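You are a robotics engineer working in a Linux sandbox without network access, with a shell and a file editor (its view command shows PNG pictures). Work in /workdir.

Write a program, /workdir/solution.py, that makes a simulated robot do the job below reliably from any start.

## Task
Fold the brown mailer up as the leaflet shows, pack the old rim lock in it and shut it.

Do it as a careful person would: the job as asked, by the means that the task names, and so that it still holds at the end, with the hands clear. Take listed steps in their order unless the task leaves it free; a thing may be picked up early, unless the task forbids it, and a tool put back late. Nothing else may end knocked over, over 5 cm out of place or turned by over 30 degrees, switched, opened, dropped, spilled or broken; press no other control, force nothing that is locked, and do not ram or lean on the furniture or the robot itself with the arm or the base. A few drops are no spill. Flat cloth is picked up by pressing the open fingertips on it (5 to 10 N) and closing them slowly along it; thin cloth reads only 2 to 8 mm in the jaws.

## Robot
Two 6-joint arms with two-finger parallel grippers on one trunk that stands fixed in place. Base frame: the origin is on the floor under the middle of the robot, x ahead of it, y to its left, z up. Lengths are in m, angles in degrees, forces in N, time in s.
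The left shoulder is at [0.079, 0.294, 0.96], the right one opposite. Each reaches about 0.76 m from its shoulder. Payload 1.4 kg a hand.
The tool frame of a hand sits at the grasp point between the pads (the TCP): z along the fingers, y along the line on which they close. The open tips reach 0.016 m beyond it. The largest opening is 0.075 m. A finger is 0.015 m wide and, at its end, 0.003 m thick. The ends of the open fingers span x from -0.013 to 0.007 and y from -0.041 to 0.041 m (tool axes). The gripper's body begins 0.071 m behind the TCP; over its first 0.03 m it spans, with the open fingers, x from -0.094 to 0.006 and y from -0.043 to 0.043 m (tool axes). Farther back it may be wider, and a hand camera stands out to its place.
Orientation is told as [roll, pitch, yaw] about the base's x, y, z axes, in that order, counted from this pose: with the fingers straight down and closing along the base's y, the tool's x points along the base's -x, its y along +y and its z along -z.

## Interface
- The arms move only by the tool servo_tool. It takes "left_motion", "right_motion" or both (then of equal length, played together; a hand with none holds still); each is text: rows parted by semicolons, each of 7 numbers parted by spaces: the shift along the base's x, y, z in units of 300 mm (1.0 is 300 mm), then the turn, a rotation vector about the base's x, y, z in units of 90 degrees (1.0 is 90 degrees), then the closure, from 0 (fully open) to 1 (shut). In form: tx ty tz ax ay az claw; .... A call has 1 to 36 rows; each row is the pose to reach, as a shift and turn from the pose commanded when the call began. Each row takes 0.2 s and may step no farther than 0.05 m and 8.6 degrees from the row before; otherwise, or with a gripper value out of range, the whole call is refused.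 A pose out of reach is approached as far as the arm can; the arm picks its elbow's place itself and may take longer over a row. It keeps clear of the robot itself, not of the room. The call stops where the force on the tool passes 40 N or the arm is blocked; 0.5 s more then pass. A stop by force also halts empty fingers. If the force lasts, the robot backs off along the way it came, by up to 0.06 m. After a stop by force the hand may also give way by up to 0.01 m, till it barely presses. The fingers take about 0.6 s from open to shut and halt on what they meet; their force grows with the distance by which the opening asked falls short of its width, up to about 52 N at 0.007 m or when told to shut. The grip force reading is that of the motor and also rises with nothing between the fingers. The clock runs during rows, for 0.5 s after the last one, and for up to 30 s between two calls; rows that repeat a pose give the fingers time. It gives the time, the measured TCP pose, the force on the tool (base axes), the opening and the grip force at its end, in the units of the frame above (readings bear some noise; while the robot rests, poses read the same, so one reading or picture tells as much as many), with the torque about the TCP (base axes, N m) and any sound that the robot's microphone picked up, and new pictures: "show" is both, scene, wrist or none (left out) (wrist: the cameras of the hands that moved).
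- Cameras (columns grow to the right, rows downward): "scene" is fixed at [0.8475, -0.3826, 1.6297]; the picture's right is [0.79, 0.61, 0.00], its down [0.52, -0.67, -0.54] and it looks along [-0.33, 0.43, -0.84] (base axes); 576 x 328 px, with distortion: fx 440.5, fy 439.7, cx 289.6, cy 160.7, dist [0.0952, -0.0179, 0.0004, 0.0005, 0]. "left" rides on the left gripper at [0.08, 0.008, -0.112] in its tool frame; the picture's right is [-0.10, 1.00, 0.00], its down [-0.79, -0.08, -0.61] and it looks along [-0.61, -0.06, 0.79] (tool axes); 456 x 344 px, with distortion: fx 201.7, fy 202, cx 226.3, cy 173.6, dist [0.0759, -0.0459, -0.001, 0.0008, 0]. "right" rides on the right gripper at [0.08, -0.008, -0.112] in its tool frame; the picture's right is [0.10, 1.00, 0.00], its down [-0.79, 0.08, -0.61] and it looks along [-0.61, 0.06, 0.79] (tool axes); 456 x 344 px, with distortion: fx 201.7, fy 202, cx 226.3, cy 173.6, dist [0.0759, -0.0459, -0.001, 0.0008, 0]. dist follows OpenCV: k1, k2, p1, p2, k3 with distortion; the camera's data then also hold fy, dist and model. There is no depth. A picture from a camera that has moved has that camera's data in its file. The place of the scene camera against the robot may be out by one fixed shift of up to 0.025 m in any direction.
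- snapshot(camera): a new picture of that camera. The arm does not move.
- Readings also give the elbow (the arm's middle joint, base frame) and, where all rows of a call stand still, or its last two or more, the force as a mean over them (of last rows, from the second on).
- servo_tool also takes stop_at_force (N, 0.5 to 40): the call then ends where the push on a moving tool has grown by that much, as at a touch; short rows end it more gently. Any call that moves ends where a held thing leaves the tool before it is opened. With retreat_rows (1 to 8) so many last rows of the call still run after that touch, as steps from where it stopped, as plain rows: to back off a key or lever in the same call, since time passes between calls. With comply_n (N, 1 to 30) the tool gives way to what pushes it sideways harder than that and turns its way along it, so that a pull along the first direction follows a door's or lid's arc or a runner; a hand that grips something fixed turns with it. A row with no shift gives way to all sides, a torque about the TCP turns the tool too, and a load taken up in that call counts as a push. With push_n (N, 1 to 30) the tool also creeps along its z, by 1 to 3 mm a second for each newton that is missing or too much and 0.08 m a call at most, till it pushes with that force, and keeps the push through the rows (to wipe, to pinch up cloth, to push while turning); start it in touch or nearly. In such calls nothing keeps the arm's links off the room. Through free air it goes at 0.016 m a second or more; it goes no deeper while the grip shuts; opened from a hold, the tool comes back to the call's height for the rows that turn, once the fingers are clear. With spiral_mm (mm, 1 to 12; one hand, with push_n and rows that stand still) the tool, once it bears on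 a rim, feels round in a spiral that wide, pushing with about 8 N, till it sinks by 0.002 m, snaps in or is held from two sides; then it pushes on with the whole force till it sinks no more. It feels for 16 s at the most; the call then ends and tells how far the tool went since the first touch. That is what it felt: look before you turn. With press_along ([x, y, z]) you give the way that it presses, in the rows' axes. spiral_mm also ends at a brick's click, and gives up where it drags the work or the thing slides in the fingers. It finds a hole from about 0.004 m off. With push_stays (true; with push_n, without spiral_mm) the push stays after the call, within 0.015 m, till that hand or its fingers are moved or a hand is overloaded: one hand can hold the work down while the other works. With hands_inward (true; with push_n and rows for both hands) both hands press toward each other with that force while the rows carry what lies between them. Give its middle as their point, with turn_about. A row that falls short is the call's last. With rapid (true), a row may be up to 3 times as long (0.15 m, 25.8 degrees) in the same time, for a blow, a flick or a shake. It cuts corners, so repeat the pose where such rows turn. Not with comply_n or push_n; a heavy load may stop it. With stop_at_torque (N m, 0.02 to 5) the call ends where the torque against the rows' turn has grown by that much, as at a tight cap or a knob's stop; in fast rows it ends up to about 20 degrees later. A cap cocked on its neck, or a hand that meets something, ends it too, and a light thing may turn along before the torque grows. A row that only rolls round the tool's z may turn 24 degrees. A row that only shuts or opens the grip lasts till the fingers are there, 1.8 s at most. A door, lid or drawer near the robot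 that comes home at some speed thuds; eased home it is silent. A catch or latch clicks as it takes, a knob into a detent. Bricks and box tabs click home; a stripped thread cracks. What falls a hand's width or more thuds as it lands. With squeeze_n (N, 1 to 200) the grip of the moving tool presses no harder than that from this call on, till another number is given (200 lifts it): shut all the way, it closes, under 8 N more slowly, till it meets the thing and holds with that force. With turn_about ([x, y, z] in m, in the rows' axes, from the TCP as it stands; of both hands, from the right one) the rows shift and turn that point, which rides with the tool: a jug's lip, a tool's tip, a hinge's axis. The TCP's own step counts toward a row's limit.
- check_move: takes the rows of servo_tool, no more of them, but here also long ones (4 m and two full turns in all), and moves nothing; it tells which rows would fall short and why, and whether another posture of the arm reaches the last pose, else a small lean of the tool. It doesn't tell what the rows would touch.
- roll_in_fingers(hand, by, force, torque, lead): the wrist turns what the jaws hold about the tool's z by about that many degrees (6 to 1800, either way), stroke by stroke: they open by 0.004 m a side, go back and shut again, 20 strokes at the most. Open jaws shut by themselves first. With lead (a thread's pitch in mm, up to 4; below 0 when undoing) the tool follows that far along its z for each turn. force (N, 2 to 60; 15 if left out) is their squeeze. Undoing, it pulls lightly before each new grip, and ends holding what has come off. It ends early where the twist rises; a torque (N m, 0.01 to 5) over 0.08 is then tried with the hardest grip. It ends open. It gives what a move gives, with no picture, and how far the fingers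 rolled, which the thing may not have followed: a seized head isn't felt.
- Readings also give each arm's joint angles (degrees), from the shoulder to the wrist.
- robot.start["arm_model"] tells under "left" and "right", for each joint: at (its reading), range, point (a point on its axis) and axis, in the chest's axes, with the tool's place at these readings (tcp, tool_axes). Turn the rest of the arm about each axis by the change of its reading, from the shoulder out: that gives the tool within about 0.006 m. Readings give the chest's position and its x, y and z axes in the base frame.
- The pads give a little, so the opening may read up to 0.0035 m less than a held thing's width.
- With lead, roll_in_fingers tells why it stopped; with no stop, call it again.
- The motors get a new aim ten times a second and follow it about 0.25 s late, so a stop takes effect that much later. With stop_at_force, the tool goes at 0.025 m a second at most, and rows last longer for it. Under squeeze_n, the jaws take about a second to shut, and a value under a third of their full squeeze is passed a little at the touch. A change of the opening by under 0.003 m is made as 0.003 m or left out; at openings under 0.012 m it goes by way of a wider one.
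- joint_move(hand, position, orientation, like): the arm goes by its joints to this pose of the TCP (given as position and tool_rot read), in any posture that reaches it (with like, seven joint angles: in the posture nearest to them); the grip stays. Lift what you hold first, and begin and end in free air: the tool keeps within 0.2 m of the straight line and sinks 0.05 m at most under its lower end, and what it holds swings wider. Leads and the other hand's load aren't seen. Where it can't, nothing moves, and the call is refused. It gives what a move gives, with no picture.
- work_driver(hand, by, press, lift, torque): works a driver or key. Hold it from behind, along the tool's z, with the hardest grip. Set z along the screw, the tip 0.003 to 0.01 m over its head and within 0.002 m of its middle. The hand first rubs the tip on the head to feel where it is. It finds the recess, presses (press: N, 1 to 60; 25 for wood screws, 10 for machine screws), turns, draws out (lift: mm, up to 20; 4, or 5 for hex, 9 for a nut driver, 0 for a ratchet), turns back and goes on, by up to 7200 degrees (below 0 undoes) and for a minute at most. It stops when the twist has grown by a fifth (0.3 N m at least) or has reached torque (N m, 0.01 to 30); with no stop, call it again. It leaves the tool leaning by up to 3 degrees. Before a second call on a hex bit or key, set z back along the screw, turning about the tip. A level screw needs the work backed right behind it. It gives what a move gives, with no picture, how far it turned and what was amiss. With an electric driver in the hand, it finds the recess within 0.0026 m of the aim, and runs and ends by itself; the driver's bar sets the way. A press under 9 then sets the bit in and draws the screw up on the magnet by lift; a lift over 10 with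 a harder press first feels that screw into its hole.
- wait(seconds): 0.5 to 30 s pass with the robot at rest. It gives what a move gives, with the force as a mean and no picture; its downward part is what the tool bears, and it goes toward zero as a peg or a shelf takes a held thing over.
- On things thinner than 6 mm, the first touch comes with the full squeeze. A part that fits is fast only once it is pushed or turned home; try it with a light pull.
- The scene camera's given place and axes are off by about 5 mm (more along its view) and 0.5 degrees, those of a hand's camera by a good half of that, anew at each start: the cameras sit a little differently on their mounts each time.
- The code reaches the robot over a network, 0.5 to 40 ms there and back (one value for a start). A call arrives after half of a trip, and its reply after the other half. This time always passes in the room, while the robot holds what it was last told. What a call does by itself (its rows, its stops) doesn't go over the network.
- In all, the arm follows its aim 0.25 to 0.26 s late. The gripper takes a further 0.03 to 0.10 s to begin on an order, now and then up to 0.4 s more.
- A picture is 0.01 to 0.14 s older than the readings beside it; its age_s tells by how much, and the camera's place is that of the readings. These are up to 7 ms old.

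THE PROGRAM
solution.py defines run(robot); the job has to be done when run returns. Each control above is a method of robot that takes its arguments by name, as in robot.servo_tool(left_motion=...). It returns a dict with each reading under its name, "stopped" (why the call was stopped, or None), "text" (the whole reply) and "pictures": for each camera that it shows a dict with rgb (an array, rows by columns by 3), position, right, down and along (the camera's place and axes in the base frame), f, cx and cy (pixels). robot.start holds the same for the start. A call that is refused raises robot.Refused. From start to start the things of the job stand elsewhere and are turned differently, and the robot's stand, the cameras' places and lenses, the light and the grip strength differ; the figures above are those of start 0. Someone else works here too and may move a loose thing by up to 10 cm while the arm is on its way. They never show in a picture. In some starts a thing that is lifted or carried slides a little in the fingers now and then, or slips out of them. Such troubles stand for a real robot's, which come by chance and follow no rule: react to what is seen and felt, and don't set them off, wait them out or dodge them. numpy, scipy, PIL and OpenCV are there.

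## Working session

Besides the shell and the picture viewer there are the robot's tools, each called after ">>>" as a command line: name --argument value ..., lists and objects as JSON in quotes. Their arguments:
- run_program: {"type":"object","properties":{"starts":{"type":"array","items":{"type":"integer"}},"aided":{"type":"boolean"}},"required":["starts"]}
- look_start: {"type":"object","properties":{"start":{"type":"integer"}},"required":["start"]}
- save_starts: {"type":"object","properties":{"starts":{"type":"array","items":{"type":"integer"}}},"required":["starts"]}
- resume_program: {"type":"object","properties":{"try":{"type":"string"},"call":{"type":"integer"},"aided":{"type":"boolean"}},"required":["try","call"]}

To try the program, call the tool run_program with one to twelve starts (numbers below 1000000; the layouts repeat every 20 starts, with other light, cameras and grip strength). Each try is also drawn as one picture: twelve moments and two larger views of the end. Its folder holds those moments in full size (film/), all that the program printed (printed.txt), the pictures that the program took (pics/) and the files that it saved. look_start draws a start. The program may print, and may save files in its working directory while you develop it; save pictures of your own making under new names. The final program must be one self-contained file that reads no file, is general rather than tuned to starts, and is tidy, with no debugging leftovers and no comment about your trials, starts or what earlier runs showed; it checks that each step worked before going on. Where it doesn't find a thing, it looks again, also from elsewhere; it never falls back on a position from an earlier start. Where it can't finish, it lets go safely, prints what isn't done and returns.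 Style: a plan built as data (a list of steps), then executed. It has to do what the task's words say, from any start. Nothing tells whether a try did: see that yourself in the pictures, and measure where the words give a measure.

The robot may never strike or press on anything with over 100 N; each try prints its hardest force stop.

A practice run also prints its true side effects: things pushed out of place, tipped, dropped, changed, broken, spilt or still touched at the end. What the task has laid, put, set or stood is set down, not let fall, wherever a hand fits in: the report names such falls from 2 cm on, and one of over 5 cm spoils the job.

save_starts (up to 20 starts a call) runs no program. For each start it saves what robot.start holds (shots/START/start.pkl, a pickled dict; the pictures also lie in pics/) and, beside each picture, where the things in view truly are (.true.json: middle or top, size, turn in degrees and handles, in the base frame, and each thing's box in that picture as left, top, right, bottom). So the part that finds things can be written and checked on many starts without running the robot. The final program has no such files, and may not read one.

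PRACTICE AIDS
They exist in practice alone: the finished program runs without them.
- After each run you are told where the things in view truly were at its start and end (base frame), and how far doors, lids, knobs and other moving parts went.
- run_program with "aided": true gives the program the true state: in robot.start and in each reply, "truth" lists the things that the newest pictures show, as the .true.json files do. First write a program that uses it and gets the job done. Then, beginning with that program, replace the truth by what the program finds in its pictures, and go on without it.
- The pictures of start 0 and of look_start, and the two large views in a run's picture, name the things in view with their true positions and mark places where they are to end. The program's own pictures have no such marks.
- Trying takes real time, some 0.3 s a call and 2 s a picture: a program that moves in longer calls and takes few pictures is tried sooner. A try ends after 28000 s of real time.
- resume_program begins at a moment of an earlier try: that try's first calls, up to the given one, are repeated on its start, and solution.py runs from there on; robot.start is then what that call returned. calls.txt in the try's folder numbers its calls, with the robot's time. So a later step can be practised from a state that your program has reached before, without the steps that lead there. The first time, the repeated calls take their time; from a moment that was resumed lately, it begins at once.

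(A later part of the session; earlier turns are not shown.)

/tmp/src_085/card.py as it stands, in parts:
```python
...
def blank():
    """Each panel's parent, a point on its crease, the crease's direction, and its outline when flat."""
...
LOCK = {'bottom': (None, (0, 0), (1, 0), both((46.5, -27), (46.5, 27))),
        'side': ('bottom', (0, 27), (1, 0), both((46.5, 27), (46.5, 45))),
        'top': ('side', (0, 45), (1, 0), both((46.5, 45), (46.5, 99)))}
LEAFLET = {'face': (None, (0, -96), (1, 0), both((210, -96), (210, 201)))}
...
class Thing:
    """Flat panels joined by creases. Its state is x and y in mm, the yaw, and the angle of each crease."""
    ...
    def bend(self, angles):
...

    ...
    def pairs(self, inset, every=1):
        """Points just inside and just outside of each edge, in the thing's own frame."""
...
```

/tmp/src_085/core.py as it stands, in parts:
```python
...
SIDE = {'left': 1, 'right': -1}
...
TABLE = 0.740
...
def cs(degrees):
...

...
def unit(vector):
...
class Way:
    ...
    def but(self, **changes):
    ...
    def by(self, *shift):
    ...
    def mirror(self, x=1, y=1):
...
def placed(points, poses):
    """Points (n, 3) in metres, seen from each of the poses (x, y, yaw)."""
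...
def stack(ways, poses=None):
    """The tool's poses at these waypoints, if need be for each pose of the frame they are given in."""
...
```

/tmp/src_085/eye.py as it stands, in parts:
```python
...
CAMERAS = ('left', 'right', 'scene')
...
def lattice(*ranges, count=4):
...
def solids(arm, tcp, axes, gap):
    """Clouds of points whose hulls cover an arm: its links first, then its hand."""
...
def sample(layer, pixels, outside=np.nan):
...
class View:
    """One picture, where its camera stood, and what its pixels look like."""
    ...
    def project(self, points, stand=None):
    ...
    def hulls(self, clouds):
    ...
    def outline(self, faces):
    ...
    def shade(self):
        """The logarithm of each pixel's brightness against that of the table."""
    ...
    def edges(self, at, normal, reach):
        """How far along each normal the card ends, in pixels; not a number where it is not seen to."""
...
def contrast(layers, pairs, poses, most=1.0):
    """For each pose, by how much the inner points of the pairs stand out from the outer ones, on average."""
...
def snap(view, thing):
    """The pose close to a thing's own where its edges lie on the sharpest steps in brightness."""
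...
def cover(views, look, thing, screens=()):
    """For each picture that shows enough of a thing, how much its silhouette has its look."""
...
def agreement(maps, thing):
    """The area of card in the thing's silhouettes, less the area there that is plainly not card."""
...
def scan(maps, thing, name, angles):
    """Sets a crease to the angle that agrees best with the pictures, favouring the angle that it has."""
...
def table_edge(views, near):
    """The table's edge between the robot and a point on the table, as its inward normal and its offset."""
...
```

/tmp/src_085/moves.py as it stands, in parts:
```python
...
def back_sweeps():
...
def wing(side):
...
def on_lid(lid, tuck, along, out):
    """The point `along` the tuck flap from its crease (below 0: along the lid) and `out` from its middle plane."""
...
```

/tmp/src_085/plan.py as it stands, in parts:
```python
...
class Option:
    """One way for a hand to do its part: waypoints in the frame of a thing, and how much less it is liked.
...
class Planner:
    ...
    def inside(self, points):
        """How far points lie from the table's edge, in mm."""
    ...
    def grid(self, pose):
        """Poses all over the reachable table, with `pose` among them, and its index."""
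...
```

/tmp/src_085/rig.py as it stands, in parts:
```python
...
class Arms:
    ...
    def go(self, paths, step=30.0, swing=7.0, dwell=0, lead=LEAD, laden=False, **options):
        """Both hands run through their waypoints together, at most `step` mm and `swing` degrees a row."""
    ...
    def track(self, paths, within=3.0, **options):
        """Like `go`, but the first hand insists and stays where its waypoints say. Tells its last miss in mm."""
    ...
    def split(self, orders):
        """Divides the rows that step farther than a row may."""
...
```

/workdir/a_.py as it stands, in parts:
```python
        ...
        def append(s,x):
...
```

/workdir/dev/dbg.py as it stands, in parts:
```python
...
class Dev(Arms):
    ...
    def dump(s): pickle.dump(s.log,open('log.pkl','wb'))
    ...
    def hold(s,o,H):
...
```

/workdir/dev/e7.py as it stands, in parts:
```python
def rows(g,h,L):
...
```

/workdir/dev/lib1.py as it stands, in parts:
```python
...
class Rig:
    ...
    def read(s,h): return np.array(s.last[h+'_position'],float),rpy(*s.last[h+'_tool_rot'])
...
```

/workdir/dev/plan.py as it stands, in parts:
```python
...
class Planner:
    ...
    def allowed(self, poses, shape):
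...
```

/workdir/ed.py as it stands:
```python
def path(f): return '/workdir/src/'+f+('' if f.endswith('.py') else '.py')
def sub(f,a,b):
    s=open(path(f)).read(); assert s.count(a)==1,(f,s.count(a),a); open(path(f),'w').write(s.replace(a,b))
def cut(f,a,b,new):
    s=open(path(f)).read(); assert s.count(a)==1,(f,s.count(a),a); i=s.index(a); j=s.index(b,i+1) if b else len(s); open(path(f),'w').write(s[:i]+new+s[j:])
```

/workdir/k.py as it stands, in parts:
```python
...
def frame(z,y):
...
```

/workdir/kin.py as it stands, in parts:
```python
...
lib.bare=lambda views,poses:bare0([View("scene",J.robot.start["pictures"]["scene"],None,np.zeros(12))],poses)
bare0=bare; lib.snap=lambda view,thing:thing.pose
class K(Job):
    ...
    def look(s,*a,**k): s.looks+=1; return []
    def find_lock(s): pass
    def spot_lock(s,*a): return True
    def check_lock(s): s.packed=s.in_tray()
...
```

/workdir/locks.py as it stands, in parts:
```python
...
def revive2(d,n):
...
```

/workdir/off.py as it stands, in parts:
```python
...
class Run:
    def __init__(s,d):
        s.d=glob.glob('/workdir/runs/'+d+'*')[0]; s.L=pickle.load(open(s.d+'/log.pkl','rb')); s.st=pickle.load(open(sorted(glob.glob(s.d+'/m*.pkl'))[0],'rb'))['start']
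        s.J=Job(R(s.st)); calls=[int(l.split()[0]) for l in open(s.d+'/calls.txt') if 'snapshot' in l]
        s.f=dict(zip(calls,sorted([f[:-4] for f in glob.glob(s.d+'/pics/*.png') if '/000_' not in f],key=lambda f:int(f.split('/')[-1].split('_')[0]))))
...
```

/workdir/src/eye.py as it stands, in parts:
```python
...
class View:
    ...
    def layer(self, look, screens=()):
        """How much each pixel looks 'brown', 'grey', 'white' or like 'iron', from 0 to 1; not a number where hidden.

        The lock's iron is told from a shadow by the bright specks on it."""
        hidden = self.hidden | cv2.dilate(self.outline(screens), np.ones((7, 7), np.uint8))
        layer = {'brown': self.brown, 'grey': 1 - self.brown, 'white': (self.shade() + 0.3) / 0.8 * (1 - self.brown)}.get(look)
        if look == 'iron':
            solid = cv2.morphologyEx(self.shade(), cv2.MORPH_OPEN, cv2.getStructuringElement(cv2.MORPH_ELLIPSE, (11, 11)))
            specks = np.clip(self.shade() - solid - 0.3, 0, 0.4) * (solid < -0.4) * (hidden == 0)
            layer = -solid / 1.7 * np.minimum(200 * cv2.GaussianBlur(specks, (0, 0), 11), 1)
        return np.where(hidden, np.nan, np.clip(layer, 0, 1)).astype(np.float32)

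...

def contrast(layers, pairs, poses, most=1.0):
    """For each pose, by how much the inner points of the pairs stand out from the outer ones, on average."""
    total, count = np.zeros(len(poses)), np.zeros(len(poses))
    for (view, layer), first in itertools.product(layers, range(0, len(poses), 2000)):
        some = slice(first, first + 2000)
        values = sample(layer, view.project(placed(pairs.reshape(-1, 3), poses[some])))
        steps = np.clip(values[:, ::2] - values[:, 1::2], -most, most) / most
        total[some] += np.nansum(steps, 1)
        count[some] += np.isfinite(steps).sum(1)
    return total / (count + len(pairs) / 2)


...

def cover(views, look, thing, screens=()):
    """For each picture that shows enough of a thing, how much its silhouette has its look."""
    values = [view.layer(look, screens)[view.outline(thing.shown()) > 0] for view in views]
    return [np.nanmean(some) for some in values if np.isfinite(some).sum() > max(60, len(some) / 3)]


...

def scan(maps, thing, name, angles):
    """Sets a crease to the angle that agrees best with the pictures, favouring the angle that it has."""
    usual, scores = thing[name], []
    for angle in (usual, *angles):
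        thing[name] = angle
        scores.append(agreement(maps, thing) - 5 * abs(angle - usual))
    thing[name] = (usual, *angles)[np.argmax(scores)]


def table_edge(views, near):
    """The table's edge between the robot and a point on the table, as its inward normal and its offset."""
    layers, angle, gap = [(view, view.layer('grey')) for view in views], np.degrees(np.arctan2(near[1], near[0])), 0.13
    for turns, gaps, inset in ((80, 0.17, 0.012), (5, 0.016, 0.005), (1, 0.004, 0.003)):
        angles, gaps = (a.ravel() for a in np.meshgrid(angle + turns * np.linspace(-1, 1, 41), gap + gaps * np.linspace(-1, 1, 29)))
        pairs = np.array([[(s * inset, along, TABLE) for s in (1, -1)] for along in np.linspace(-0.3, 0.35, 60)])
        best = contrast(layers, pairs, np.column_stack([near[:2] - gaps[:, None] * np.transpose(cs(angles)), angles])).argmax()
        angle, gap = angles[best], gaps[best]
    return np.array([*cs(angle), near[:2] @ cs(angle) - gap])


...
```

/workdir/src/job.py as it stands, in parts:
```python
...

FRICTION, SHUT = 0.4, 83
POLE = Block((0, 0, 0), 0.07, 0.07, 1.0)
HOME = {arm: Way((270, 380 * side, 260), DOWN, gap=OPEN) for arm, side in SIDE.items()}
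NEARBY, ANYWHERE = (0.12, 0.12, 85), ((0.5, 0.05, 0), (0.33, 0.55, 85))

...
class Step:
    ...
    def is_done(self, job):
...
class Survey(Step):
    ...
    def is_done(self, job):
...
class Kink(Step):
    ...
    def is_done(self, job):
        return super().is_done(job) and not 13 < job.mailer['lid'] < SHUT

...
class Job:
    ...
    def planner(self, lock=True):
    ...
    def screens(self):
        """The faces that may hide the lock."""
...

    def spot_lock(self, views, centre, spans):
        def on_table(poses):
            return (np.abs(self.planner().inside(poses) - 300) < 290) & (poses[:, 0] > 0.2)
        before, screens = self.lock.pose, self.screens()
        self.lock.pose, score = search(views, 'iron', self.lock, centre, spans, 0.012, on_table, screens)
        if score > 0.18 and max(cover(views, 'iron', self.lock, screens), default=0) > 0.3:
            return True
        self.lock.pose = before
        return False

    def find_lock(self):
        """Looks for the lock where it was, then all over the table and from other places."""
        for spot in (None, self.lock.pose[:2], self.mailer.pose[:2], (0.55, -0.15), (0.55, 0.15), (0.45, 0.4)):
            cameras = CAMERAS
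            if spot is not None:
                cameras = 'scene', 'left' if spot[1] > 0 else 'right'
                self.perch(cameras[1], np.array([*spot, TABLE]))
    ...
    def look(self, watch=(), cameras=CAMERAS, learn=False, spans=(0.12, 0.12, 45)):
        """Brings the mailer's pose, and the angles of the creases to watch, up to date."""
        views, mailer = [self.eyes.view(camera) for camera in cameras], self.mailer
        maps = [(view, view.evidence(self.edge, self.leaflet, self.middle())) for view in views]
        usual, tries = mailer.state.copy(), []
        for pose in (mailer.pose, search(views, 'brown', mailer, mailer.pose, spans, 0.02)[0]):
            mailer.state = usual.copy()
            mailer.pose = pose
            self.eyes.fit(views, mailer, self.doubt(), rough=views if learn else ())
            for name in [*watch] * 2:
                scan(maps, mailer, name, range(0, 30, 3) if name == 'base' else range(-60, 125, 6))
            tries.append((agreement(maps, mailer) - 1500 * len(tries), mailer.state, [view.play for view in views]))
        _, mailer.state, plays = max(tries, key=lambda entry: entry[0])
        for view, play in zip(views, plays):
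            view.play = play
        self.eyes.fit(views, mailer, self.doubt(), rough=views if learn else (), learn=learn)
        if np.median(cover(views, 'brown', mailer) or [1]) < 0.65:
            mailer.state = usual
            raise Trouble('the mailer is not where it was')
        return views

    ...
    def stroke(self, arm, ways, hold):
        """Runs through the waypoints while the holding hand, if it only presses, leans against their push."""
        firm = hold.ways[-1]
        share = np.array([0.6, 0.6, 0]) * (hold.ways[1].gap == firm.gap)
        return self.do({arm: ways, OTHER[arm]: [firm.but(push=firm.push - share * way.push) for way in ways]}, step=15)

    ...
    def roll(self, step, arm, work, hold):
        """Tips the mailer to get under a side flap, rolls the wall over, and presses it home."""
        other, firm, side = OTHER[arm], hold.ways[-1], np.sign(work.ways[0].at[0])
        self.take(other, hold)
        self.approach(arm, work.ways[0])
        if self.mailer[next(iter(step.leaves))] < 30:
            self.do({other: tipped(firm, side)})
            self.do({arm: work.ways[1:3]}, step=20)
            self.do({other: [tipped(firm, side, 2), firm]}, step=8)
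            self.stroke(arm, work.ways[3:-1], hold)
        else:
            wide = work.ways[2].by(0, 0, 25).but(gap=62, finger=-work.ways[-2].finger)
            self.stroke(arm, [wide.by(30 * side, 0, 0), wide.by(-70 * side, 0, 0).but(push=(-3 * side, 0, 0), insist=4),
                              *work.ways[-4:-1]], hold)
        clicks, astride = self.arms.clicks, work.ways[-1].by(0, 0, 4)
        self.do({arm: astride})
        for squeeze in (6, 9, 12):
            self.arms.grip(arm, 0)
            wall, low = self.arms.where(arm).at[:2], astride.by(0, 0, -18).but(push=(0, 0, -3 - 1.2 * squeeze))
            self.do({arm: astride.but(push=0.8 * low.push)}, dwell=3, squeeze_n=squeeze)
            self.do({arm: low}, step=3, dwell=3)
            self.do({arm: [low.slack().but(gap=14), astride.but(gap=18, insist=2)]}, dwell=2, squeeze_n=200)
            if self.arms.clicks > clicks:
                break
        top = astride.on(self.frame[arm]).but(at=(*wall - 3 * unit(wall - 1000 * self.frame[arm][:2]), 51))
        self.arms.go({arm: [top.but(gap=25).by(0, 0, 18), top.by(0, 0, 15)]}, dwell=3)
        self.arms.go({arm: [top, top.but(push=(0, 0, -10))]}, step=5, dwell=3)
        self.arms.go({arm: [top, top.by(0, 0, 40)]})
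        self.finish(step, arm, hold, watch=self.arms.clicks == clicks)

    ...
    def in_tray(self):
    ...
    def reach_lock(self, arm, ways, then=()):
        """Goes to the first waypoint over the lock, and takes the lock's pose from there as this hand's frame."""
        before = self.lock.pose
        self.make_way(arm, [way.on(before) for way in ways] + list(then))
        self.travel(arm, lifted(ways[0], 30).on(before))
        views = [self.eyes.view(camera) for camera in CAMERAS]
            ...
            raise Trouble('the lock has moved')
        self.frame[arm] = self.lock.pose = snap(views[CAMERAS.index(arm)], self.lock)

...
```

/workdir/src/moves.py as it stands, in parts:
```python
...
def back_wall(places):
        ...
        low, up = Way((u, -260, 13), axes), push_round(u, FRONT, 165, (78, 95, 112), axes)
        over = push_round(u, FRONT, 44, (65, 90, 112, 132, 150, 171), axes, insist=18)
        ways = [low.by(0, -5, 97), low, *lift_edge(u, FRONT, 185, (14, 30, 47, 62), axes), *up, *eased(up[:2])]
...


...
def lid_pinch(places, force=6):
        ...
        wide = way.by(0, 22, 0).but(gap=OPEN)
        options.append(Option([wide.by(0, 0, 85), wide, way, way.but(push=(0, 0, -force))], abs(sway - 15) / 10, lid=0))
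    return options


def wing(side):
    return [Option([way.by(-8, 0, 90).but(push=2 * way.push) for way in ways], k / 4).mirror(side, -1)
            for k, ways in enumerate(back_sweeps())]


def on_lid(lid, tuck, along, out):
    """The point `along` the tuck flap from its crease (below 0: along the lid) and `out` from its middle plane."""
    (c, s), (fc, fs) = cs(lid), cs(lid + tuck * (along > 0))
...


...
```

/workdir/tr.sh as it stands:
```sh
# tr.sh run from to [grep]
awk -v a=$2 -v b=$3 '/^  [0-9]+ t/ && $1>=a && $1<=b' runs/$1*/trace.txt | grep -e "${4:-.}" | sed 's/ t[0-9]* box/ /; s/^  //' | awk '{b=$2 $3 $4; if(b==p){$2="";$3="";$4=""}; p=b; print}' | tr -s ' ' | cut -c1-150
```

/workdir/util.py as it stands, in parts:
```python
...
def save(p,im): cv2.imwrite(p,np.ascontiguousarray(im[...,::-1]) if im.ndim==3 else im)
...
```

```bash
cd /workdir && cat > st.py <<'E'
import glob,re,sys,collections
S=collections.defaultdict(list)
for f in sorted(glob.glob('runs/*/trace.txt')):
    n=int(f[5:8])
    if n<int(sys.argv[1]): continue
    cur=None
    for l in open(f):
        m=re.match(r' > (.*): (left|right) m(-?\d+) opt (\d+)/',l)
        if m: cur=(re.sub('left |right |fold the | in','',m[1]),int(m[4]))
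        m=re.match(r' *stroke miss (\d+)',l)
        if m and cur and ('ear' in cur[0] or 'wing' in cur[0]): S[cur].append(m[1]+('(%s)'%f[5:].split('/')[0].replace('_start','.') if int(m[1])>6 else ''))
for k in sorted(S): print(k,' '.join(S[k]))
E
python st.py 70; bash tr.sh 085_start33 748 762 | cut -c1-140; bash tr.sh 085_start33 216 226 | cut -c1-140
```

```text
('back ear', 0) 3
('back ear', 1) 2
('back ear', 3) 3 3 3 3 2 3 2 2 4 2 3 2 2 2 3 2 3 4 3 1 2 2 3 3 3 2 2 27(085.33) 2 3
('back ear', 5) 2 2 2 2 3 2 2
('front ear', 0) 3 3 2 2 3 2 3 3 2 2 1 2 3 2 2 2
('front ear', 1) 3 2 2
('front ear', 3) 2
('front ear', 6) 3 3 3 3 1 2 2 2 3 2 3 2 3
('front ear', 7) 2 2 2 2 2 3
('wing', 0) 3 19(080.27) 2 3 4 2 3 3
('wing', 1) 3
('wing', 2) 3
('wing', 3) 1 2 4 4 7(080.23) 1 2 15(081.25) 3 2 25(085.31)
('wing', 4) 3
('wing', 5) 2 2 3 2 3 3
748 (442 134 -94) |r(53 -57 14) e(-2 4 -1) w2 fr=88
749 |r(53 -57 13) e(-1 4 -2) w2
750 |l(-158 98 75) e(-1 1 -1) w0
754 |l(-106 98 16) e(0 0 0) w0
755 (436 130 -93) |l(-87 46 28) e(-14 23 12) w0 |r(54 -57 14) e(5 -1 -1) w2 ba=110 lbe=14 lo=-3 lt=2
756 |l(-86 45 27) e(-13 22 11) w0
757 |l(-85 45 27) e(-12 22 11) w0
758 |l(-85 45 27) e(-12 22 11) w0
759 |l(-85 45 27) e(-12 22 11) w0
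760 (436 129 -94) |l(-86 43 27) e(-12 21 11) w0 
761 (435 130 -93) |l(-160 106 77) e(-1 -1 1) w0 |r(54 -57 13) e(5 -1 -2) w2 ba=94 lbe=5
762 |l(-160 106 77) e(0 0 0) w0
219 (380 204 -64) |r(-47 -121 -21) e(2 -2 -3) w0 
220 (380 205 -64) |r(-46 -94 1) e(2 -11 -13) w0 |l(23 13 0) e(1 2 -3) w0 fr=13
221 |r(-46 -93 4) e(2 -10 -10) w0 tilt=2
222 (381 205 -65) |r(-46 -93 6) e(1 -8 -8) w0 
223 (381 206 -65) |r(-47 -92 9) e(0 -6 -5) w0 fr=16
224 (382 207 -66) |r(-44 -100 4) e(0 -13 -9) w0 fr=4
226 (384 208 -66) |l(22 8 6) e(0 1 -1) w0 tilt=4
```

```bash
cd /workdir && python - <<'E'
import cv2,numpy as np
ims=[cv2.imread('runs/085_start%s.jpg'%s) for s in ('28/looks/0628','26/looks/0069','33/looks/0024L','24/looks/0500L')]
cv2.imwrite('v/a.jpg',cv2.resize(np.vstack(ims),None,fx=.85,fy=.85,interpolation=cv2.INTER_AREA))
E
```

```text
(no output)
```

View /workdir/v/a.jpg

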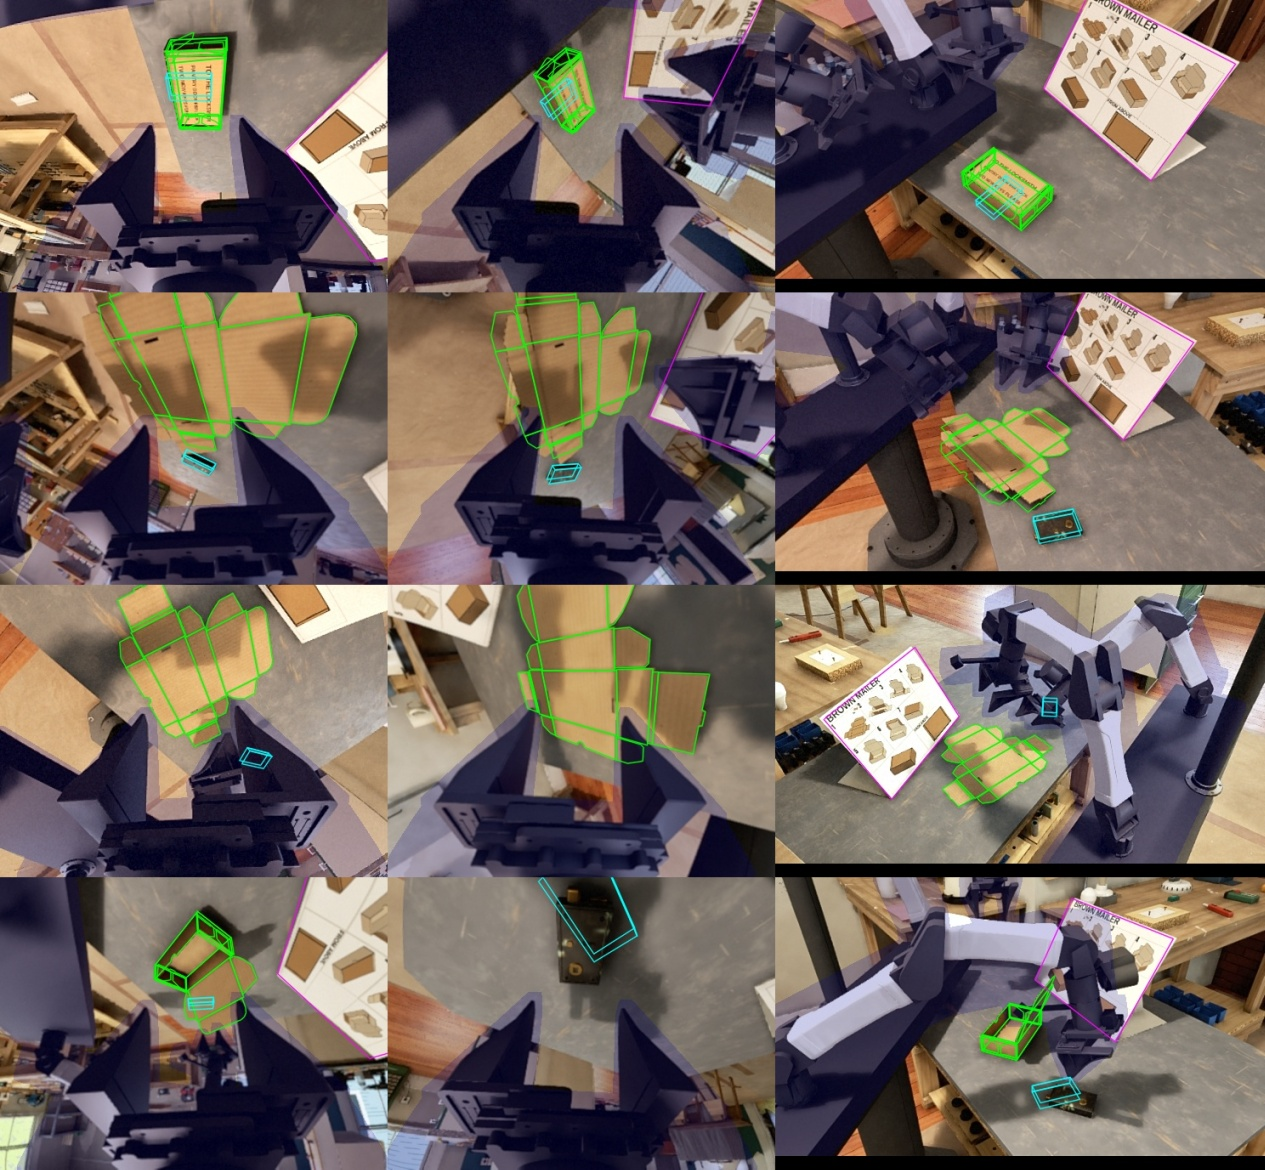

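```bash
cd /workdir && cat locks.py; ls runs/085_start24/pics | sed -n '1,8p'; ls runs/085_start24/pics | wc -l; grep -h "^   lock [0-9]* " runs/08[015]*/out.txt | awk '{gsub(/[()]/,""); d=sqrt($5*$5+$6*$6); n++; if(d>20||$7>12||$7<-12){b++}} END{print n,b}'; du -sh runs; df -h /workdir | tail -1
```

```text
from lib import *
import glob,json,os,re
from PIL import Image
def pic(d,call):
    snaps=[int(l.split()[0]) for l in open(d+'/calls.txt') if 'snapshot' in l]
    fs=sorted(glob.glob(d+'/pics/*png'),key=lambda f:int(os.path.basename(f).split('_')[0]))[3:]
    f=fs[snaps.index(call)]; p=json.load(open(f[:-3]+'json')); p['rgb']=np.array(Image.open(f).convert('RGB')); return f.split('_')[-1][:-4],p
def cases():
  for f in sorted(glob.glob('runs/0[7-9]*/looks/*L.jpg')+glob.glob('runs/1*/looks/*L.jpg')):
    if Image.open(f).size[0]>500: continue
    d=f.split('/looks')[0]; n=int(f[-9:-5]); ms=[int(m.split('/m')[-1][:-4]) for m in glob.glob(d+'/m*.pkl')]
    J,D=revive(d[5:]+'/../'+d[5:],max(m for m in ms if m<=n)) if 0 else revive2(d,max(m for m in ms if m<=n))
    try: cam,p=pic(d,n); J.eyes.mounts[cam]
    except Exception: continue
    v=View(cam,p,J.eyes.mounts[cam],J.eyes.errors[CAMERAS.index(cam)])
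    tool=v.stand[1]@v.mount[1].T; v.hidden=cv2.dilate(v.hulls(solids(cam,v.stand[0]-tool@v.mount[0],tool,75)[5:]),np.ones((9,9),np.uint8))
    t=D['T']['old rim lock']; yield d[5:]+':%d'%n,J,v,np.array([*t['centre'][:2],t['yaw']])
def revive2(d,n):
    D=pickle.load(open(d+'/m%d.pkl'%n,'rb')); J=Job(R(D['start'])); J.eyes.__dict__.update(D['eyes']); J.edge=D['edge']
    for t,st in zip((J.mailer,J.lock,J.leaflet),D['things']): t.state=st
    return J,D
def rect(v,pose,outs):
    U,V=np.meshgrid(np.arange(-80,80,.7),np.arange(52,-52,-.7)); P=placed(np.stack([U/1e3,V/1e3,0*U+TABLE+.02],-1).reshape(-1,3),pose)[0]
    uv=np.nan_to_num(v.project(P),nan=-9).reshape(*U.shape,2).astype(np.float32)
    im=(255*(cv2.remap(v.picture['rgb'],uv,None,cv2.INTER_CUBIC)/255.)**.6).astype(np.uint8)
    for o,c in zip(outs,((0,255,255),(0,255,0))):
        q=(placed(np.array([(a*.0465,b*.027,0) for a,b in((1,1),(1,-1),(-1,-1),(-1,1))]),o)[0]-[*pose[:2],0])@spin(2,pose[2])*1000
        for x in q: cv2.circle(im,(int((x[0]+80)/.7),int((52-x[1])/.7)),2,c,-1)
    return im
if __name__=='__main__':
    ims=[]
    for name,J,v,t in cases():
        if not J.spot_lock([v],t,(.03,.03,20)): print(name,'no')
        ims.append(rect(v,t,[J.lock.pose,snap(v,J.lock)])); print(name,end=' ')
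    save('/tmp/v.png',grid(ims,6))
000_left.json
000_left.png
000_right.json
000_right.png
000_scene.json
000_scene.png
001_left.json
001_left.png
480
189 30
3.3G	runs
/dev/vda        252G  4.8G   77G   6% /
```

```bash
cd /workdir && cat > lockset.py <<'E'
from lib import *
import glob,json,os
from PIL import Image
from locks import revive2
def build():
  out=[]
  for d in sorted(glob.glob('runs/07[2-9]*')+glob.glob('runs/0[89]*')+glob.glob('runs/1*')):
    if not os.path.exists(d+'/log.pkl') or not os.path.exists(d+'/m0.pkl'): continue
    log=pickle.load(open(d+'/log.pkl','rb')); snaps=[int(l.split()[0]) for l in open(d+'/calls.txt') if 'snapshot' in l]
    fs=sorted(glob.glob(d+'/pics/*png'),key=lambda f:int(os.path.basename(f).split('_')[0]))[3:]
    txt=open(d+'/out.txt').read(); at=[(int(a),np.array([int(x)/1e3,int(y)/1e3,float(w)]),int(z)) for a,x,y,z,w in re.findall(r'(\d+) lock at \((-?\d+) (-?\d+) (\d+)\) (\S+)',txt)]
    ms=[int(m.split('/m')[-1][:-4]) for m in glob.glob(d+'/m*.pkl')]
    for f in sorted(glob.glob(d+'/looks/*L.jpg')):
        n=int(f[-9:-5]); lg=[r for r in log if r['calls'] and r['calls'][-1][1]<=n]
        if Image.open(f).size[0]<1400 or n<30 or not lg or n-2 not in snaps: continue
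        later=[r for r in log if r['calls'] and r['calls'][-1][1]>n]
        J,D=revive2(d,max(m for m in ms if m<=n)); J.mailer.state=lg[-1]['after']; J.eyes.errors=(later or lg[-1:])[0]['errors']; J.edge=lg[-1]['edge']; J.leaflet.state=lg[-1]['leaflet']
        t=[a for a in at if a[0]<=n][-1]
        if t[2]>760: continue
        V=[]
        for k,cam in enumerate(CAMERAS):
            g=fs[snaps.index(n-2+k)]; p=json.load(open(g[:-3]+'json')); p['rgb']=np.array(Image.open(g).convert('RGB')); assert cam in g
            V.append((cam,p,J.eyes.mounts.get(cam),J.eyes.errors[k]))
        W=[View(*v) for v in V]; P={}
        for v in W[:2]: tool=v.stand[1]@v.mount[1].T; P[v.camera]=(v.stand[0]-tool@v.mount[0],tool,75)
        H=[]
        for v in W:
            cl=[lattice((-60,155),(-430,430),(803,857),count=6)]
            for a in SIDE: cl+=solids(a,*P[a])[5*(a==v.camera):]
            H.append(cv2.dilate(v.hulls(cl),np.ones((9,9),np.uint8)))
        off=(lg[-1]['after'][:3]/[1e3,1e3,1]-lg[-1]['true'])*[1,1,0]
        out.append(dict(name=d[5:].replace('_start','.')+':%d'%n,V=V,H=H,true=t[1]+off,mailer=J.mailer.state,leaflet=J.leaflet.state,edge=J.edge))
  pickle.dump(out,open('/tmp/lockset.pkl','wb')); print(len(out))
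def load():
    for c in pickle.load(open('/tmp/lockset.pkl','rb')):
        J=Job.__new__(Job); J.mailer,J.lock,J.leaflet=Thing(blank()),Thing(LOCK,side=90,top=90),Thing(LEAFLET,face=63); J.packed=False
        J.mailer.state,J.leaflet.state,J.edge=c['mailer'],c['leaflet'],c['edge']; W=[View(*v) for v in c['V']]
        for v,h in zip(W,c['H']): v.hidden=h
        yield c['name'],J,W,c['true']
def err(p,t): return np.r_[(p-t)[:2]*1000,(p[2]-t[2]+90)%180-90]
def test(spot):
    rng=np.random.default_rng(0); E=[]; bad=[]; no=[]; t0=time.time()
    for name,J,W,t in load():
        J.lock.pose=t+rng.normal(0,1,3)*(.008,.008,5); ok=spot(J,W); e=err(J.lock.pose,t)
        if not ok: no.append(name); continue
        E.append(e)
        if np.hypot(*e[:2])>14 or abs(e[2])>10: bad.append('%s%s'%(name,e.round().astype(int).tolist()))
    E=np.array(E); print(len(E),'pos',np.percentile(np.hypot(E[:,0],E[:,1]),[50,90]),'yaw',np.percentile(abs(E[:,2]),[50,90]),'t%.0f'%(time.time()-t0)); print('BAD',len(bad),' '.join(bad).replace(', ',',')); print('NO',len(no),' '.join(no))
if __name__=='__main__':
    build(); test(lambda J,W:J.spot_lock(W,J.lock.pose,NEARBY))
E
python lockset.py
```

```text
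Traceback (most recent call last):
  File "/workdir/lockset.py", line 50, in <module>
    build(); test(lambda J,W:J.spot_lock(W,J.lock.pose,NEARBY))
    ~~~~~^^
  File "/workdir/lockset.py", line 22, in build
    g=fs[snaps.index(n-2+k)]; p=json.load(open(g[:-3]+'json')); p['rgb']=np.array(Image.open(g).convert('RGB')); assert cam in g
                                                                                                                        ^^^^^^^^
AssertionError
```

```bash
cd /workdir && python - <<'E'
s=open('lockset.py').read()
s=s.replace("        V=[]\n","        V=[]\n        if not all(n-2+k in snaps and cam in fs[snaps.index(n-2+k)] for k,cam in enumerate(CAMERAS)): continue\n")
open('lockset.py','w').write(s)
E
python lockset.py
```

```text
159
151 pos [ 7.2 34.8] yaw [ 1.7 11.5] t24
BAD 35 072.2:435[13,-5,-2] 072.2:487[-34,9,0] 073.0:529[22,70,-9] 073.9:472[-5,39,83] 080.21:200[86,-119,0] 080.21:205[85,-119,1] 080.21:220[88,-122,-2] 080.21:237[94,-97,5] 080.21:244[97,-115,10] 080.21:252[129,-97,-85] 080.21:260[139,-94,89] 080.27:495[1,-37,90] 080.32:58[-1,9,12] 080.32:89[-3,4,11] 080.32:114[-3,3,13] 080.32:119[-3,2,12] 080.32:138[-6,16,18] 080.32:145[-1,22,-5] 080.32:178[-5,23,-1] 080.32:340[48,52,2] 080.32:358[52,53,2] 080.32:373[49,57,4] 080.32:391[47,66,3] 081.32:123[-3,1,11] 081.32:145[-29,15,-89] 081.32:297[-13,5,0] 085.24:458[-22,3,85] 085.24:461[-15,3,-84] 085.24:500[-23,17,51] 085.24:518[32,8,-54] 085.33:56[-29,47,7] 085.33:83[-9,24,5] 085.33:314[4,14,27] 085.33:329[33,10,-12] 085.33:616[-21,0,-88]
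NO 8 080.23:539 085.33:112 085.33:130 085.33:173 085.33:190 085.33:295 085.33:304 085.33:333
```

```bash
cd /workdir && cat > a_.py <<'E'
from lockset import *
want='072.2:487 073.0:529 073.9:472 080.27:495 080.32:138 081.32:145 085.24:458 085.24:500 085.24:518 085.33:56 085.33:314 085.33:616 080.23:539 085.33:304'.split()
ims=[]
for name,J,W,t in load():
    if name in want:
        row=[]
        for v in W:
            U,V=np.meshgrid(np.arange(-120,120,1.2),np.arange(90,-90,-1.2)); P=placed(np.stack([U/1e3,V/1e3,0*U+TABLE+.02],-1).reshape(-1,3),t)[0]
            uv=np.nan_to_num(v.project(P),nan=-9).reshape(*U.shape,2).astype(np.float32)
            im=(255*(cv2.remap(v.picture['rgb'],uv,None,cv2.INTER_CUBIC)/255.)**.7).astype(np.uint8); h=cv2.remap(v.hidden|v.outline(J.screens()),uv,None,cv2.INTER_NEAREST); im[h>0,2]=200
            for a,b in((1,1),(1,-1),(-1,-1),(-1,1)): cv2.circle(im,(int((a*46.5+120)/1.2),int((90-27*b)/1.2)),1,(0,255,0),-1)
            row.append(im)
        r=np.hstack(row); cv2.putText(r,name,(2,12),0,.4,(255,255,0)); ims.append(np.pad(r,((0,3),(0,8),(0,0)),constant_values=255))
save('v/a.png',grid(ims,2))
E
python a_.py
```

```text
(no output)
```

View /workdir/v/a.png

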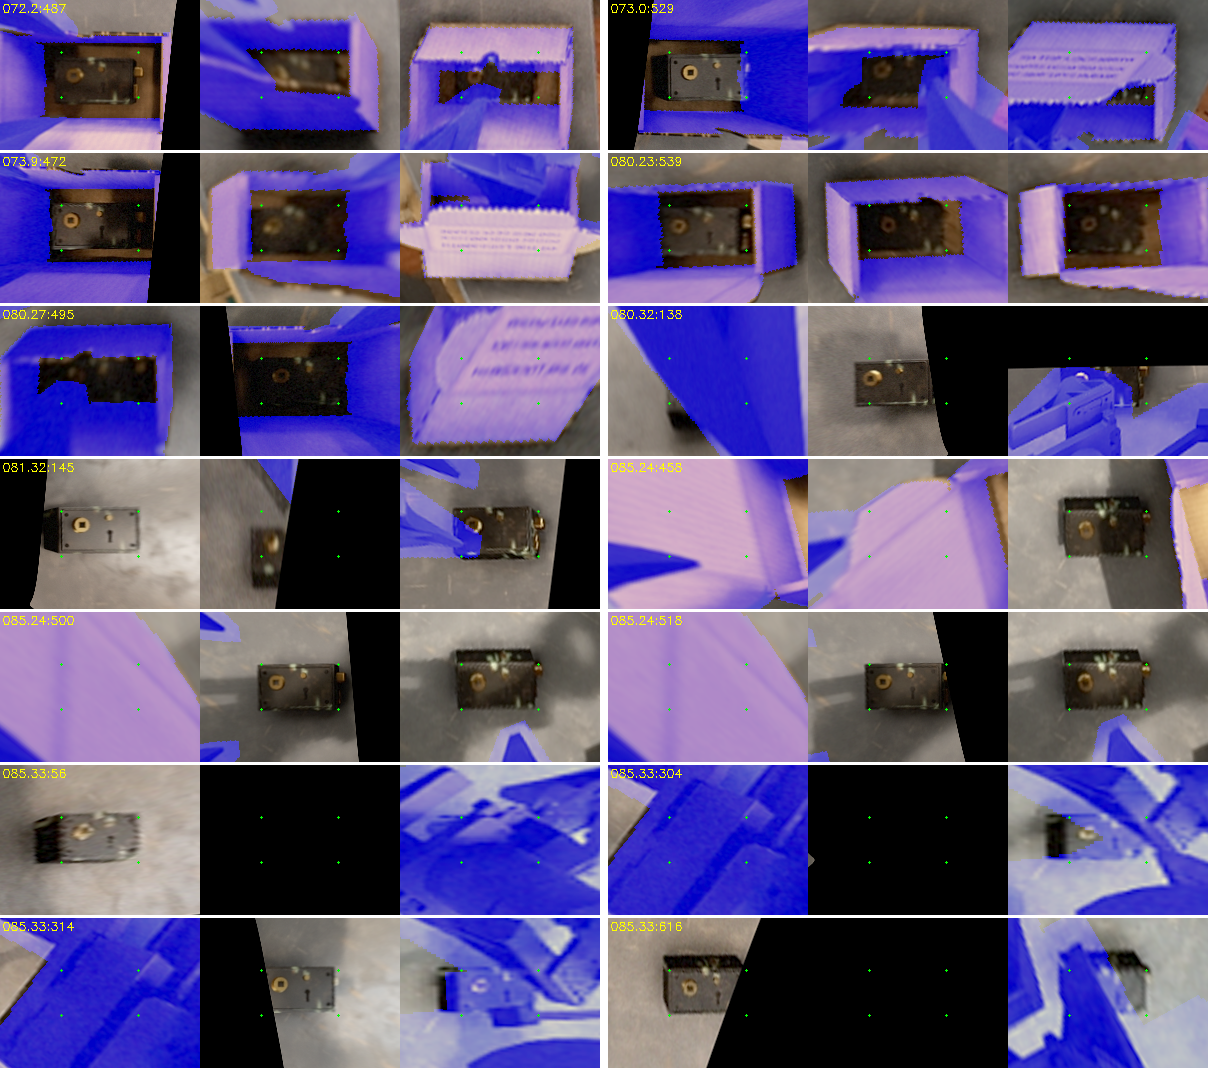

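```bash
cd /workdir && cat > /tmp/p.py <<'E'
from ed import *
sub('eye','''        """How much each pixel looks 'brown', 'grey', 'white' or like 'iron', from 0 to 1; not a number where hidden.
''','''        """How 'brown', 'grey', 'white', 'bright' or like 'iron' each pixel is, from 0 to 1; not a number where hidden.
''')
sub('eye',"""        layer = {'brown': self.brown, 'grey': 1 - self.brown, 'white': (self.shade() + 0.3) / 0.8 * (1 - self.brown)}.get(look)
""","""        layer = {'brown': self.brown, 'grey': 1 - self.brown, 'white': (self.shade() + 0.3) / 0.8 * (1 - self.brown),
                 'bright': self.shade() / 4 + 0.75}.get(look)
""")
cut('eye','def contrast(','def cover(','''def contrast(layers, pairs, poses, look):
    """For each pose, by how much the inner points of the pairs stand out from the outer ones, on average.

    In brightness a step counts either way."""
    total, count, most = np.zeros(len(poses)), np.zeros(len(poses)), {'iron': 0.3, 'bright': 0.12}.get(look, 1)
    for (view, layer), first in itertools.product(layers, range(0, len(poses), 2000)):
        some = slice(first, first + 2000)
        values = sample(layer, view.project(placed(pairs.reshape(-1, 3), poses[some])))
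        steps = np.clip(values[:, ::2] - values[:, 1::2], -most, most) / most
        total[some] += np.nansum(np.abs(steps) if look == 'bright' else steps, 1)
        count[some] += np.isfinite(steps).sum(1)
    return total / (count + len(pairs) / 2)


def search(views, look, thing, centre, spans, step, allowed=None, screens=()):
    """The pose within `spans` of `centre` where a thing's outline fits the pictures best, and how well."""
    layers, size = [(view, view.layer(look, screens)) for view in views], np.abs(thing.pairs(0)[..., :2]).max()
    steps, finest = np.array([step, step, np.degrees(1.3 * step / size)]), 1.3 if look == 'bright' else 4
    while True:
        lines = [np.linspace(-span, span, 2 * math.ceil(span / one) + 1) for span, one in zip(spans, steps)]
        poses = centre + np.stack(np.meshgrid(*lines), -1).reshape(-1, 3)
        poses = poses[allowed(poses)] if allowed and allowed(poses).any() else poses
        scores = contrast(layers, thing.pairs(max(900 * steps[0], finest), 3 if len(poses) > 3000 else 1), poses, look)
        centre, spans, steps = poses[scores.argmax()], 1.2 * steps, steps / 2.5
        if steps[0] < 0.0008:
            return centre, scores.max()


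''')
sub('eye',"np.transpose(cs(angles)), angles])).argmax()","np.transpose(cs(angles)), angles]), 'grey').argmax()")
E
python /tmp/p.py; cat > a_.py <<'E'
from lockset import *
rng=np.random.default_rng(0); rows=[]; t0=time.time()
for name,J,W,t in load():
    if name.startswith('080.21') and int(name[7:])>190 or name.startswith('080.32') and int(name[7:])>300: continue
    sc=J.screens(); r=[name]
    for prior in (t+rng.normal(0,1,3)*(.006,.006,4), t+np.r_[unit(rng.normal(0,1,2))*rng.uniform(.03,.1),rng.normal(0,20)]):
        c,s=search(W,'iron',J.lock,prior,NEARBY,.012,None,sc); J.lock.pose=c; cv=max(cover(W,'iron',J.lock,sc),default=0)
        a,sa=search(W,'bright',J.lock,c,(.045,.045,85),.0025,None,sc); J.lock.pose=a; ca=max(cover(W,'iron',J.lock,sc),default=0)
        b,sb=search(W,'bright',J.lock,prior,(.015,.015,12),.0025,None,sc); J.lock.pose=b; cb=max(cover(W,'iron',J.lock,sc),default=0)
        r.append([(err(c,t),s,cv),(err(a,t),sa,ca),(err(b,t),sb,cb)])
    J.lock.pose=t; r.append(J.in_tray()); rows.append(r)
pickle.dump(rows,open('/tmp/rows.pkl','wb')); print(time.time()-t0)
bad=lambda e:np.hypot(*e[:2])>14 or abs(e[2])>10
for k in range(3): E=np.array([r[1][k][0] for r in rows if not r[3]]); print(k,len(E),sum(map(bad,E)),np.percentile(np.hypot(E[:,0],E[:,1]),[50,90]),np.percentile(abs(E[:,2]),[50,90]))
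for r in rows:
    if not r[3] and (bad(r[1][1][0]) or bad(r[1][2][0])): print(r[0],' '.join('%s %.2f %.2f'%(str(e.round().astype(int).tolist()).replace(' ',''),s,c) for e,s,c in r[1]))
E
timeout 570 python a_.py
```

```text
275.86777353286743
0 141 32 [ 7.3 22.6] [ 1.7 18.9]
1 141 14 [ 6.  11.1] [1.1 7.7]
2 141 5 [ 6.1 10.6] [0.8 4.8]
072.0:429 [-13,0,4] 0.25 0.67 [-8,-1,-11] 0.23 0.63 [-10,1,2] 0.24 0.65
072.0:432 [-12,0,6] 0.26 0.66 [-7,-1,10] 0.23 0.63 [-11,1,3] 0.25 0.67
073.0:351 [1,2,0] 0.34 0.64 [-7,5,18] 0.17 0.59 [2,5,3] 0.21 0.65
073.0:422 [1,8,2] 0.26 0.66 [-5,4,21] 0.21 0.61 [3,5,1] 0.26 0.66
080.32:138 [-6,15,19] 0.30 0.72 [13,14,0] 0.35 0.74 [12,14,1] 0.35 0.74
080.32:145 [-2,23,-3] 0.26 0.53 [0,19,3] 0.25 0.55 [-6,14,3] 0.22 0.54
080.32:178 [-7,22,-3] 0.27 0.50 [-8,16,2] 0.20 0.52 [-13,11,3] 0.19 0.50
085.31:115 [5,3,2] 0.34 0.57 [6,15,2] 0.26 0.48 [9,1,2] 0.30 0.55
085.33:83 [-9,23,9] 0.26 0.53 [-26,10,-88] 0.30 0.57 [1,7,3] 0.23 0.60
085.33:112 [-9,21,2] 0.08 0.08 [5,31,-89] 0.30 0.10 [0,4,1] 0.23 0.10
085.33:295 [-134,90,-83] 0.00 0.00 [-167,102,40] 0.17 0.00 [-16,-24,-16] 0.00 0.00
085.33:304 [-15,14,5] 0.20 0.48 [-26,11,88] 0.27 0.00 [-11,0,0] 0.20 0.00
085.33:314 [20,-15,1] 0.23 0.44 [-4,1,13] 0.23 0.42 [1,6,3] 0.26 0.48
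085.33:333 [5,23,48] 0.08 0.00 [13,18,-59] 0.15 0.00 [-17,-1,-8] 0.13 0.00
```

```bash
cd /workdir && cat > a_.py <<'E'
import pickle,numpy as np
rows=[r for r in pickle.load(open('/tmp/rows.pkl','rb')) if not r[3] and not r[0].startswith('080.32')]
bad=lambda e:np.hypot(*e[:2])>14 or abs(e[2])>10
for bonus in (0,.04,.08):
  for w in (0,.3):
   for thr in (0,.2):
    o=[]
    for k in (1,2):
        nb=no=0; L=[]
        for r in rows:
            c,a,b=r[k]; f=b if b[1]+bonus+w*b[2]>a[1]+w*a[2] else a
            if not(c[1]>.18 and f[2]>.3 and f[1]>thr): no+=1
            elif bad(f[0]): nb+=1; L.append(r[0])
        o.append('bad %d no %d'%(nb,no))
    print(bonus,w,thr,o,L if w and bonus==.04 else '')
print(np.percentile([r[1][2][1] for r in rows],[2,10,25,50,90]).round(2),np.percentile([r[2][2][1] for r in rows],[10,50,75,90,98]).round(2))
E
python a_.py
```

```text
0 0 0 ['bad 1 no 7', 'bad 7 no 6'] 
0 0 0.2 ['bad 1 no 8', 'bad 6 no 8'] 
0 0.3 0 ['bad 1 no 7', 'bad 7 no 6'] 
0 0.3 0.2 ['bad 1 no 8', 'bad 6 no 8'] 
0.04 0 0 ['bad 1 no 7', 'bad 8 no 6'] 
0.04 0 0.2 ['bad 1 no 8', 'bad 7 no 8'] 
0.04 0.3 0 ['bad 1 no 7', 'bad 8 no 6'] ['072.0:429', '072.2:381', '073.0:351', '085.24:114', '085.31:115', '085.33:83', '085.33:304', '085.33:314']
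0.04 0.3 0.2 ['bad 1 no 8', 'bad 7 no 8'] ['072.0:429', '072.2:381', '085.24:114', '085.31:115', '085.33:83', '085.33:304', '085.33:314']
0.08 0 0 ['bad 0 no 7', 'bad 15 no 7'] 
0.08 0 0.2 ['bad 0 no 8', 'bad 13 no 10'] 
0.08 0.3 0 ['bad 0 no 7', 'bad 10 no 6'] 
0.08 0.3 0.2 ['bad 0 no 8', 'bad 9 no 8'] 
[0.2  0.24 0.26 0.33 0.47] [0.07 0.13 0.17 0.23 0.31]
```

```bash
cd /workdir && cat > /tmp/p.py <<'E'
from ed import *
cut('job','    def spot_lock(','    def find_lock(','''    def spot_lock(self, views, centre, spans):
        """Looks for the lock's dark iron, then for its sharp edges. In doubt it lies as it lay."""
        def on_table(poses):
            return (np.abs(self.planner().inside(poses) - 300) < 290) & (poses[:, 0] > 0.2)
        lock, before, screens = self.lock, self.lock.pose, self.screens()
        rough, score = search(views, 'iron', lock, centre, spans, 0.012, on_table, screens)
        lock.pose, sharpness = search(views, 'bright', lock, (*rough[:2], centre[2]), (0.045, 0.045, 85), FINELY, None, screens)
        if math.dist(before[:2], rough[:2]) < 0.06:
            pose, usual = search(views, 'bright', lock, before, CLOSE, FINELY, None, screens)
            lock.pose = pose if usual > sharpness - 0.05 else lock.pose
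        if score > 0.18 and max(cover(views, 'iron', lock, screens), default=0) > 0.3:
            return True
        lock.pose = before
        return False

''')
sub('job',"NEARBY, ANYWHERE = (0.12, 0.12, 85), ((0.5, 0.05, 0), (0.33, 0.55, 85))","FINELY, CLOSE, NEARBY, ANYWHERE = 0.0025, (0.015, 0.015, 12), (0.12, 0.12, 85), ((0.5, 0.05, 0), (0.33, 0.55, 85))")
sub('job',"        self.frame[arm] = self.lock.pose = snap(views[CAMERAS.index(arm)], self.lock)","        own = [views[CAMERAS.index(arm)]]\n        self.frame[arm] = self.lock.pose = search(own, 'bright', self.lock, self.lock.pose, CLOSE, FINELY)[0]")
cut('eye','def scan(','def table_edge(','''def scan(maps, thing, names, angles):
    """Sets creases to the one angle that agrees best with the pictures, favouring the angles that they have."""
    usual, tries = thing.state, []
    for change in [{}] + [dict.fromkeys(names, angle) for angle in angles]:
        thing.state = usual.copy()
        thing.bend(change)
        tries.append((agreement(maps, thing) - 5 * np.abs(thing.state - usual).max(), thing.state))
    thing.state = max(tries, key=lambda entry: entry[0])[1]


''')
sub('job',"""                scan(maps, mailer, name, range(0, 30, 3) if name == 'base' else range(-60, 125, 6))
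""","""                scan(maps, mailer, [name], range(0, 30, 3) if name == 'base' else range(-60, 125, 6))
                if name == 'base' and mailer['back'] < 45:
                    scan(maps, mailer, ['base', 'back'], range(9, 30, 3))
""")
sub('job',"FRICTION, SHUT = 0.4, 83","FRICTION, SHUT = 0.4, 72")
sub('job',"return super().is_done(job) and not 13 < job.mailer['lid'] < SHUT","return job.mailer['lid'] >= SHUT or job.mailer['lid'] <= 13 and super().is_done(job)")
sub('job','''        """Runs through the waypoints while the holding hand, if it only presses, leans against their push."""
        firm = hold.ways[-1]
        share = np.array([0.6, 0.6, 0]) * (hold.ways[1].gap == firm.gap)
''','''        """Runs through the waypoints while the holding hand leans against their push, unless that would bend the front wall."""
        firm, share = hold.ways[-1], np.array([0.6, 0.6, 0]) * ('front' not in hold.keeps)
''')
sub('job',"""        self.arms.go({arm: [top.but(gap=25).by(0, 0, 18), top.by(0, 0, 15)]}, dwell=3)
""","""        self.arms.track({arm: [top.but(gap=25, insist=2).by(0, 0, 18), top.by(0, 0, 15)]}, dwell=3)
""")
sub('moves',"options.append(Option([wide.by(0, 0, 85), wide, way,","options.append(Option([wide.by(0, 26, 85), wide, way,")
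cut('moves','def wing(side):','def on_lid(','''def wing(side):
    """Like the sweep of a back ear, higher up and held to its arc, so that the fingers do not slide into the crease."""
    return [Option([way.by(-8, 0, 90).but(push=3 * way.push, insist=way.insist or 3 * way.push.any()) for way in ways],
                   k / 4).mirror(side, -1) for k, ways in enumerate(back_sweeps())]


''')
sub('moves',"(65, 90, 112, 132, 150, 171), axes, insist=18","(65, 90, 112, 132, 150, 169), axes, insist=18")
E
python /tmp/p.py; sed -i 's/; lib.snap=lambda view,thing:thing.pose/; search=lambda views,look,thing,*a:(thing.pose,1); lib.search=search/' kin.py; for r in 085_start24 085_start28 085_start30 085_start31 085_start33; do echo -n "$r: "; grep -o "^  [0-9]* t[0-9]*\|ba=[0-9]*\|click" runs/$r/trace.txt | tr '\n' ' ' | sed 's/  \([0-9]*\) t[0-9]* /\n\1 /g' | grep "ba=\|click" | sed 's/ba=//; s/ *$//; s/ /:/' | tr '\n' ' ' | sed 's/.*:1[56][0-9] \([0-9]*:[89]\)/\1/' | cut -c1-200; echo; done; grep -n "^22[0-9] " runs/085_start33/calls.txt | head -8 | tr '\n' ';'; ls runs/085_start33/film | tr '\n' ' '; grep MARK runs/085_start33/out.txt | head -6 | tr '\n' ';'
```

```text
085_start24: 256:95 274:92 292:90 298:86 323:82 325:92 368:89 403:86 407:88 click 439:click 544:91 620:88 639:90 

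085_start28: 220:96 237:91 279:88 286:84 290:87 315:82 366:84 370:88 click 422:click 494:91 573:88 593:91 

085_start30: 212:95 230:90 247:88 281:81 284:89 326:82 328:92 358:90 379:86 383:88 click 437:click 

085_start31: 184:94 198:92 205:89 210:93 229:90 252:84 254:93 270:90 325:88 338:click 371:click 472:85 473:89 510:91 617:88 637:91 

085_start33: 687:94 702:90 731:88 755:110 761:94 779:91 786:82 790:86 839:83 841:89 867:87 870:click 902:89 click 939:86 940:89 1012:91 1055:89 1075:91 

220:220 382.7 s servo_tool;221:221 383.6 s servo_tool;222:222 384.4 s servo_tool;223:223 385.1 s servo_tool;224:224 386.4 s servo_tool;225:225 387.1 s joint_move;226:226 387.9 s servo_tool;227:227 388.6 s servo_tool;00_0s.png 01_620s.png 02_848s.png 03_1109s.png 04_1238s.png 05_1374s.png 06_1483s.png 07_1531s.png 08_1574s.png 09_1654s.png 10_1699s.png 11_1761s.png MARK 0 t0 stage 0;MARK 24 t50 stage 1;MARK 170 t301 stage 2;MARK 234 t400 stage 2;MARK 261 t435 stage 2;MARK 289 t470 stage 2;
```

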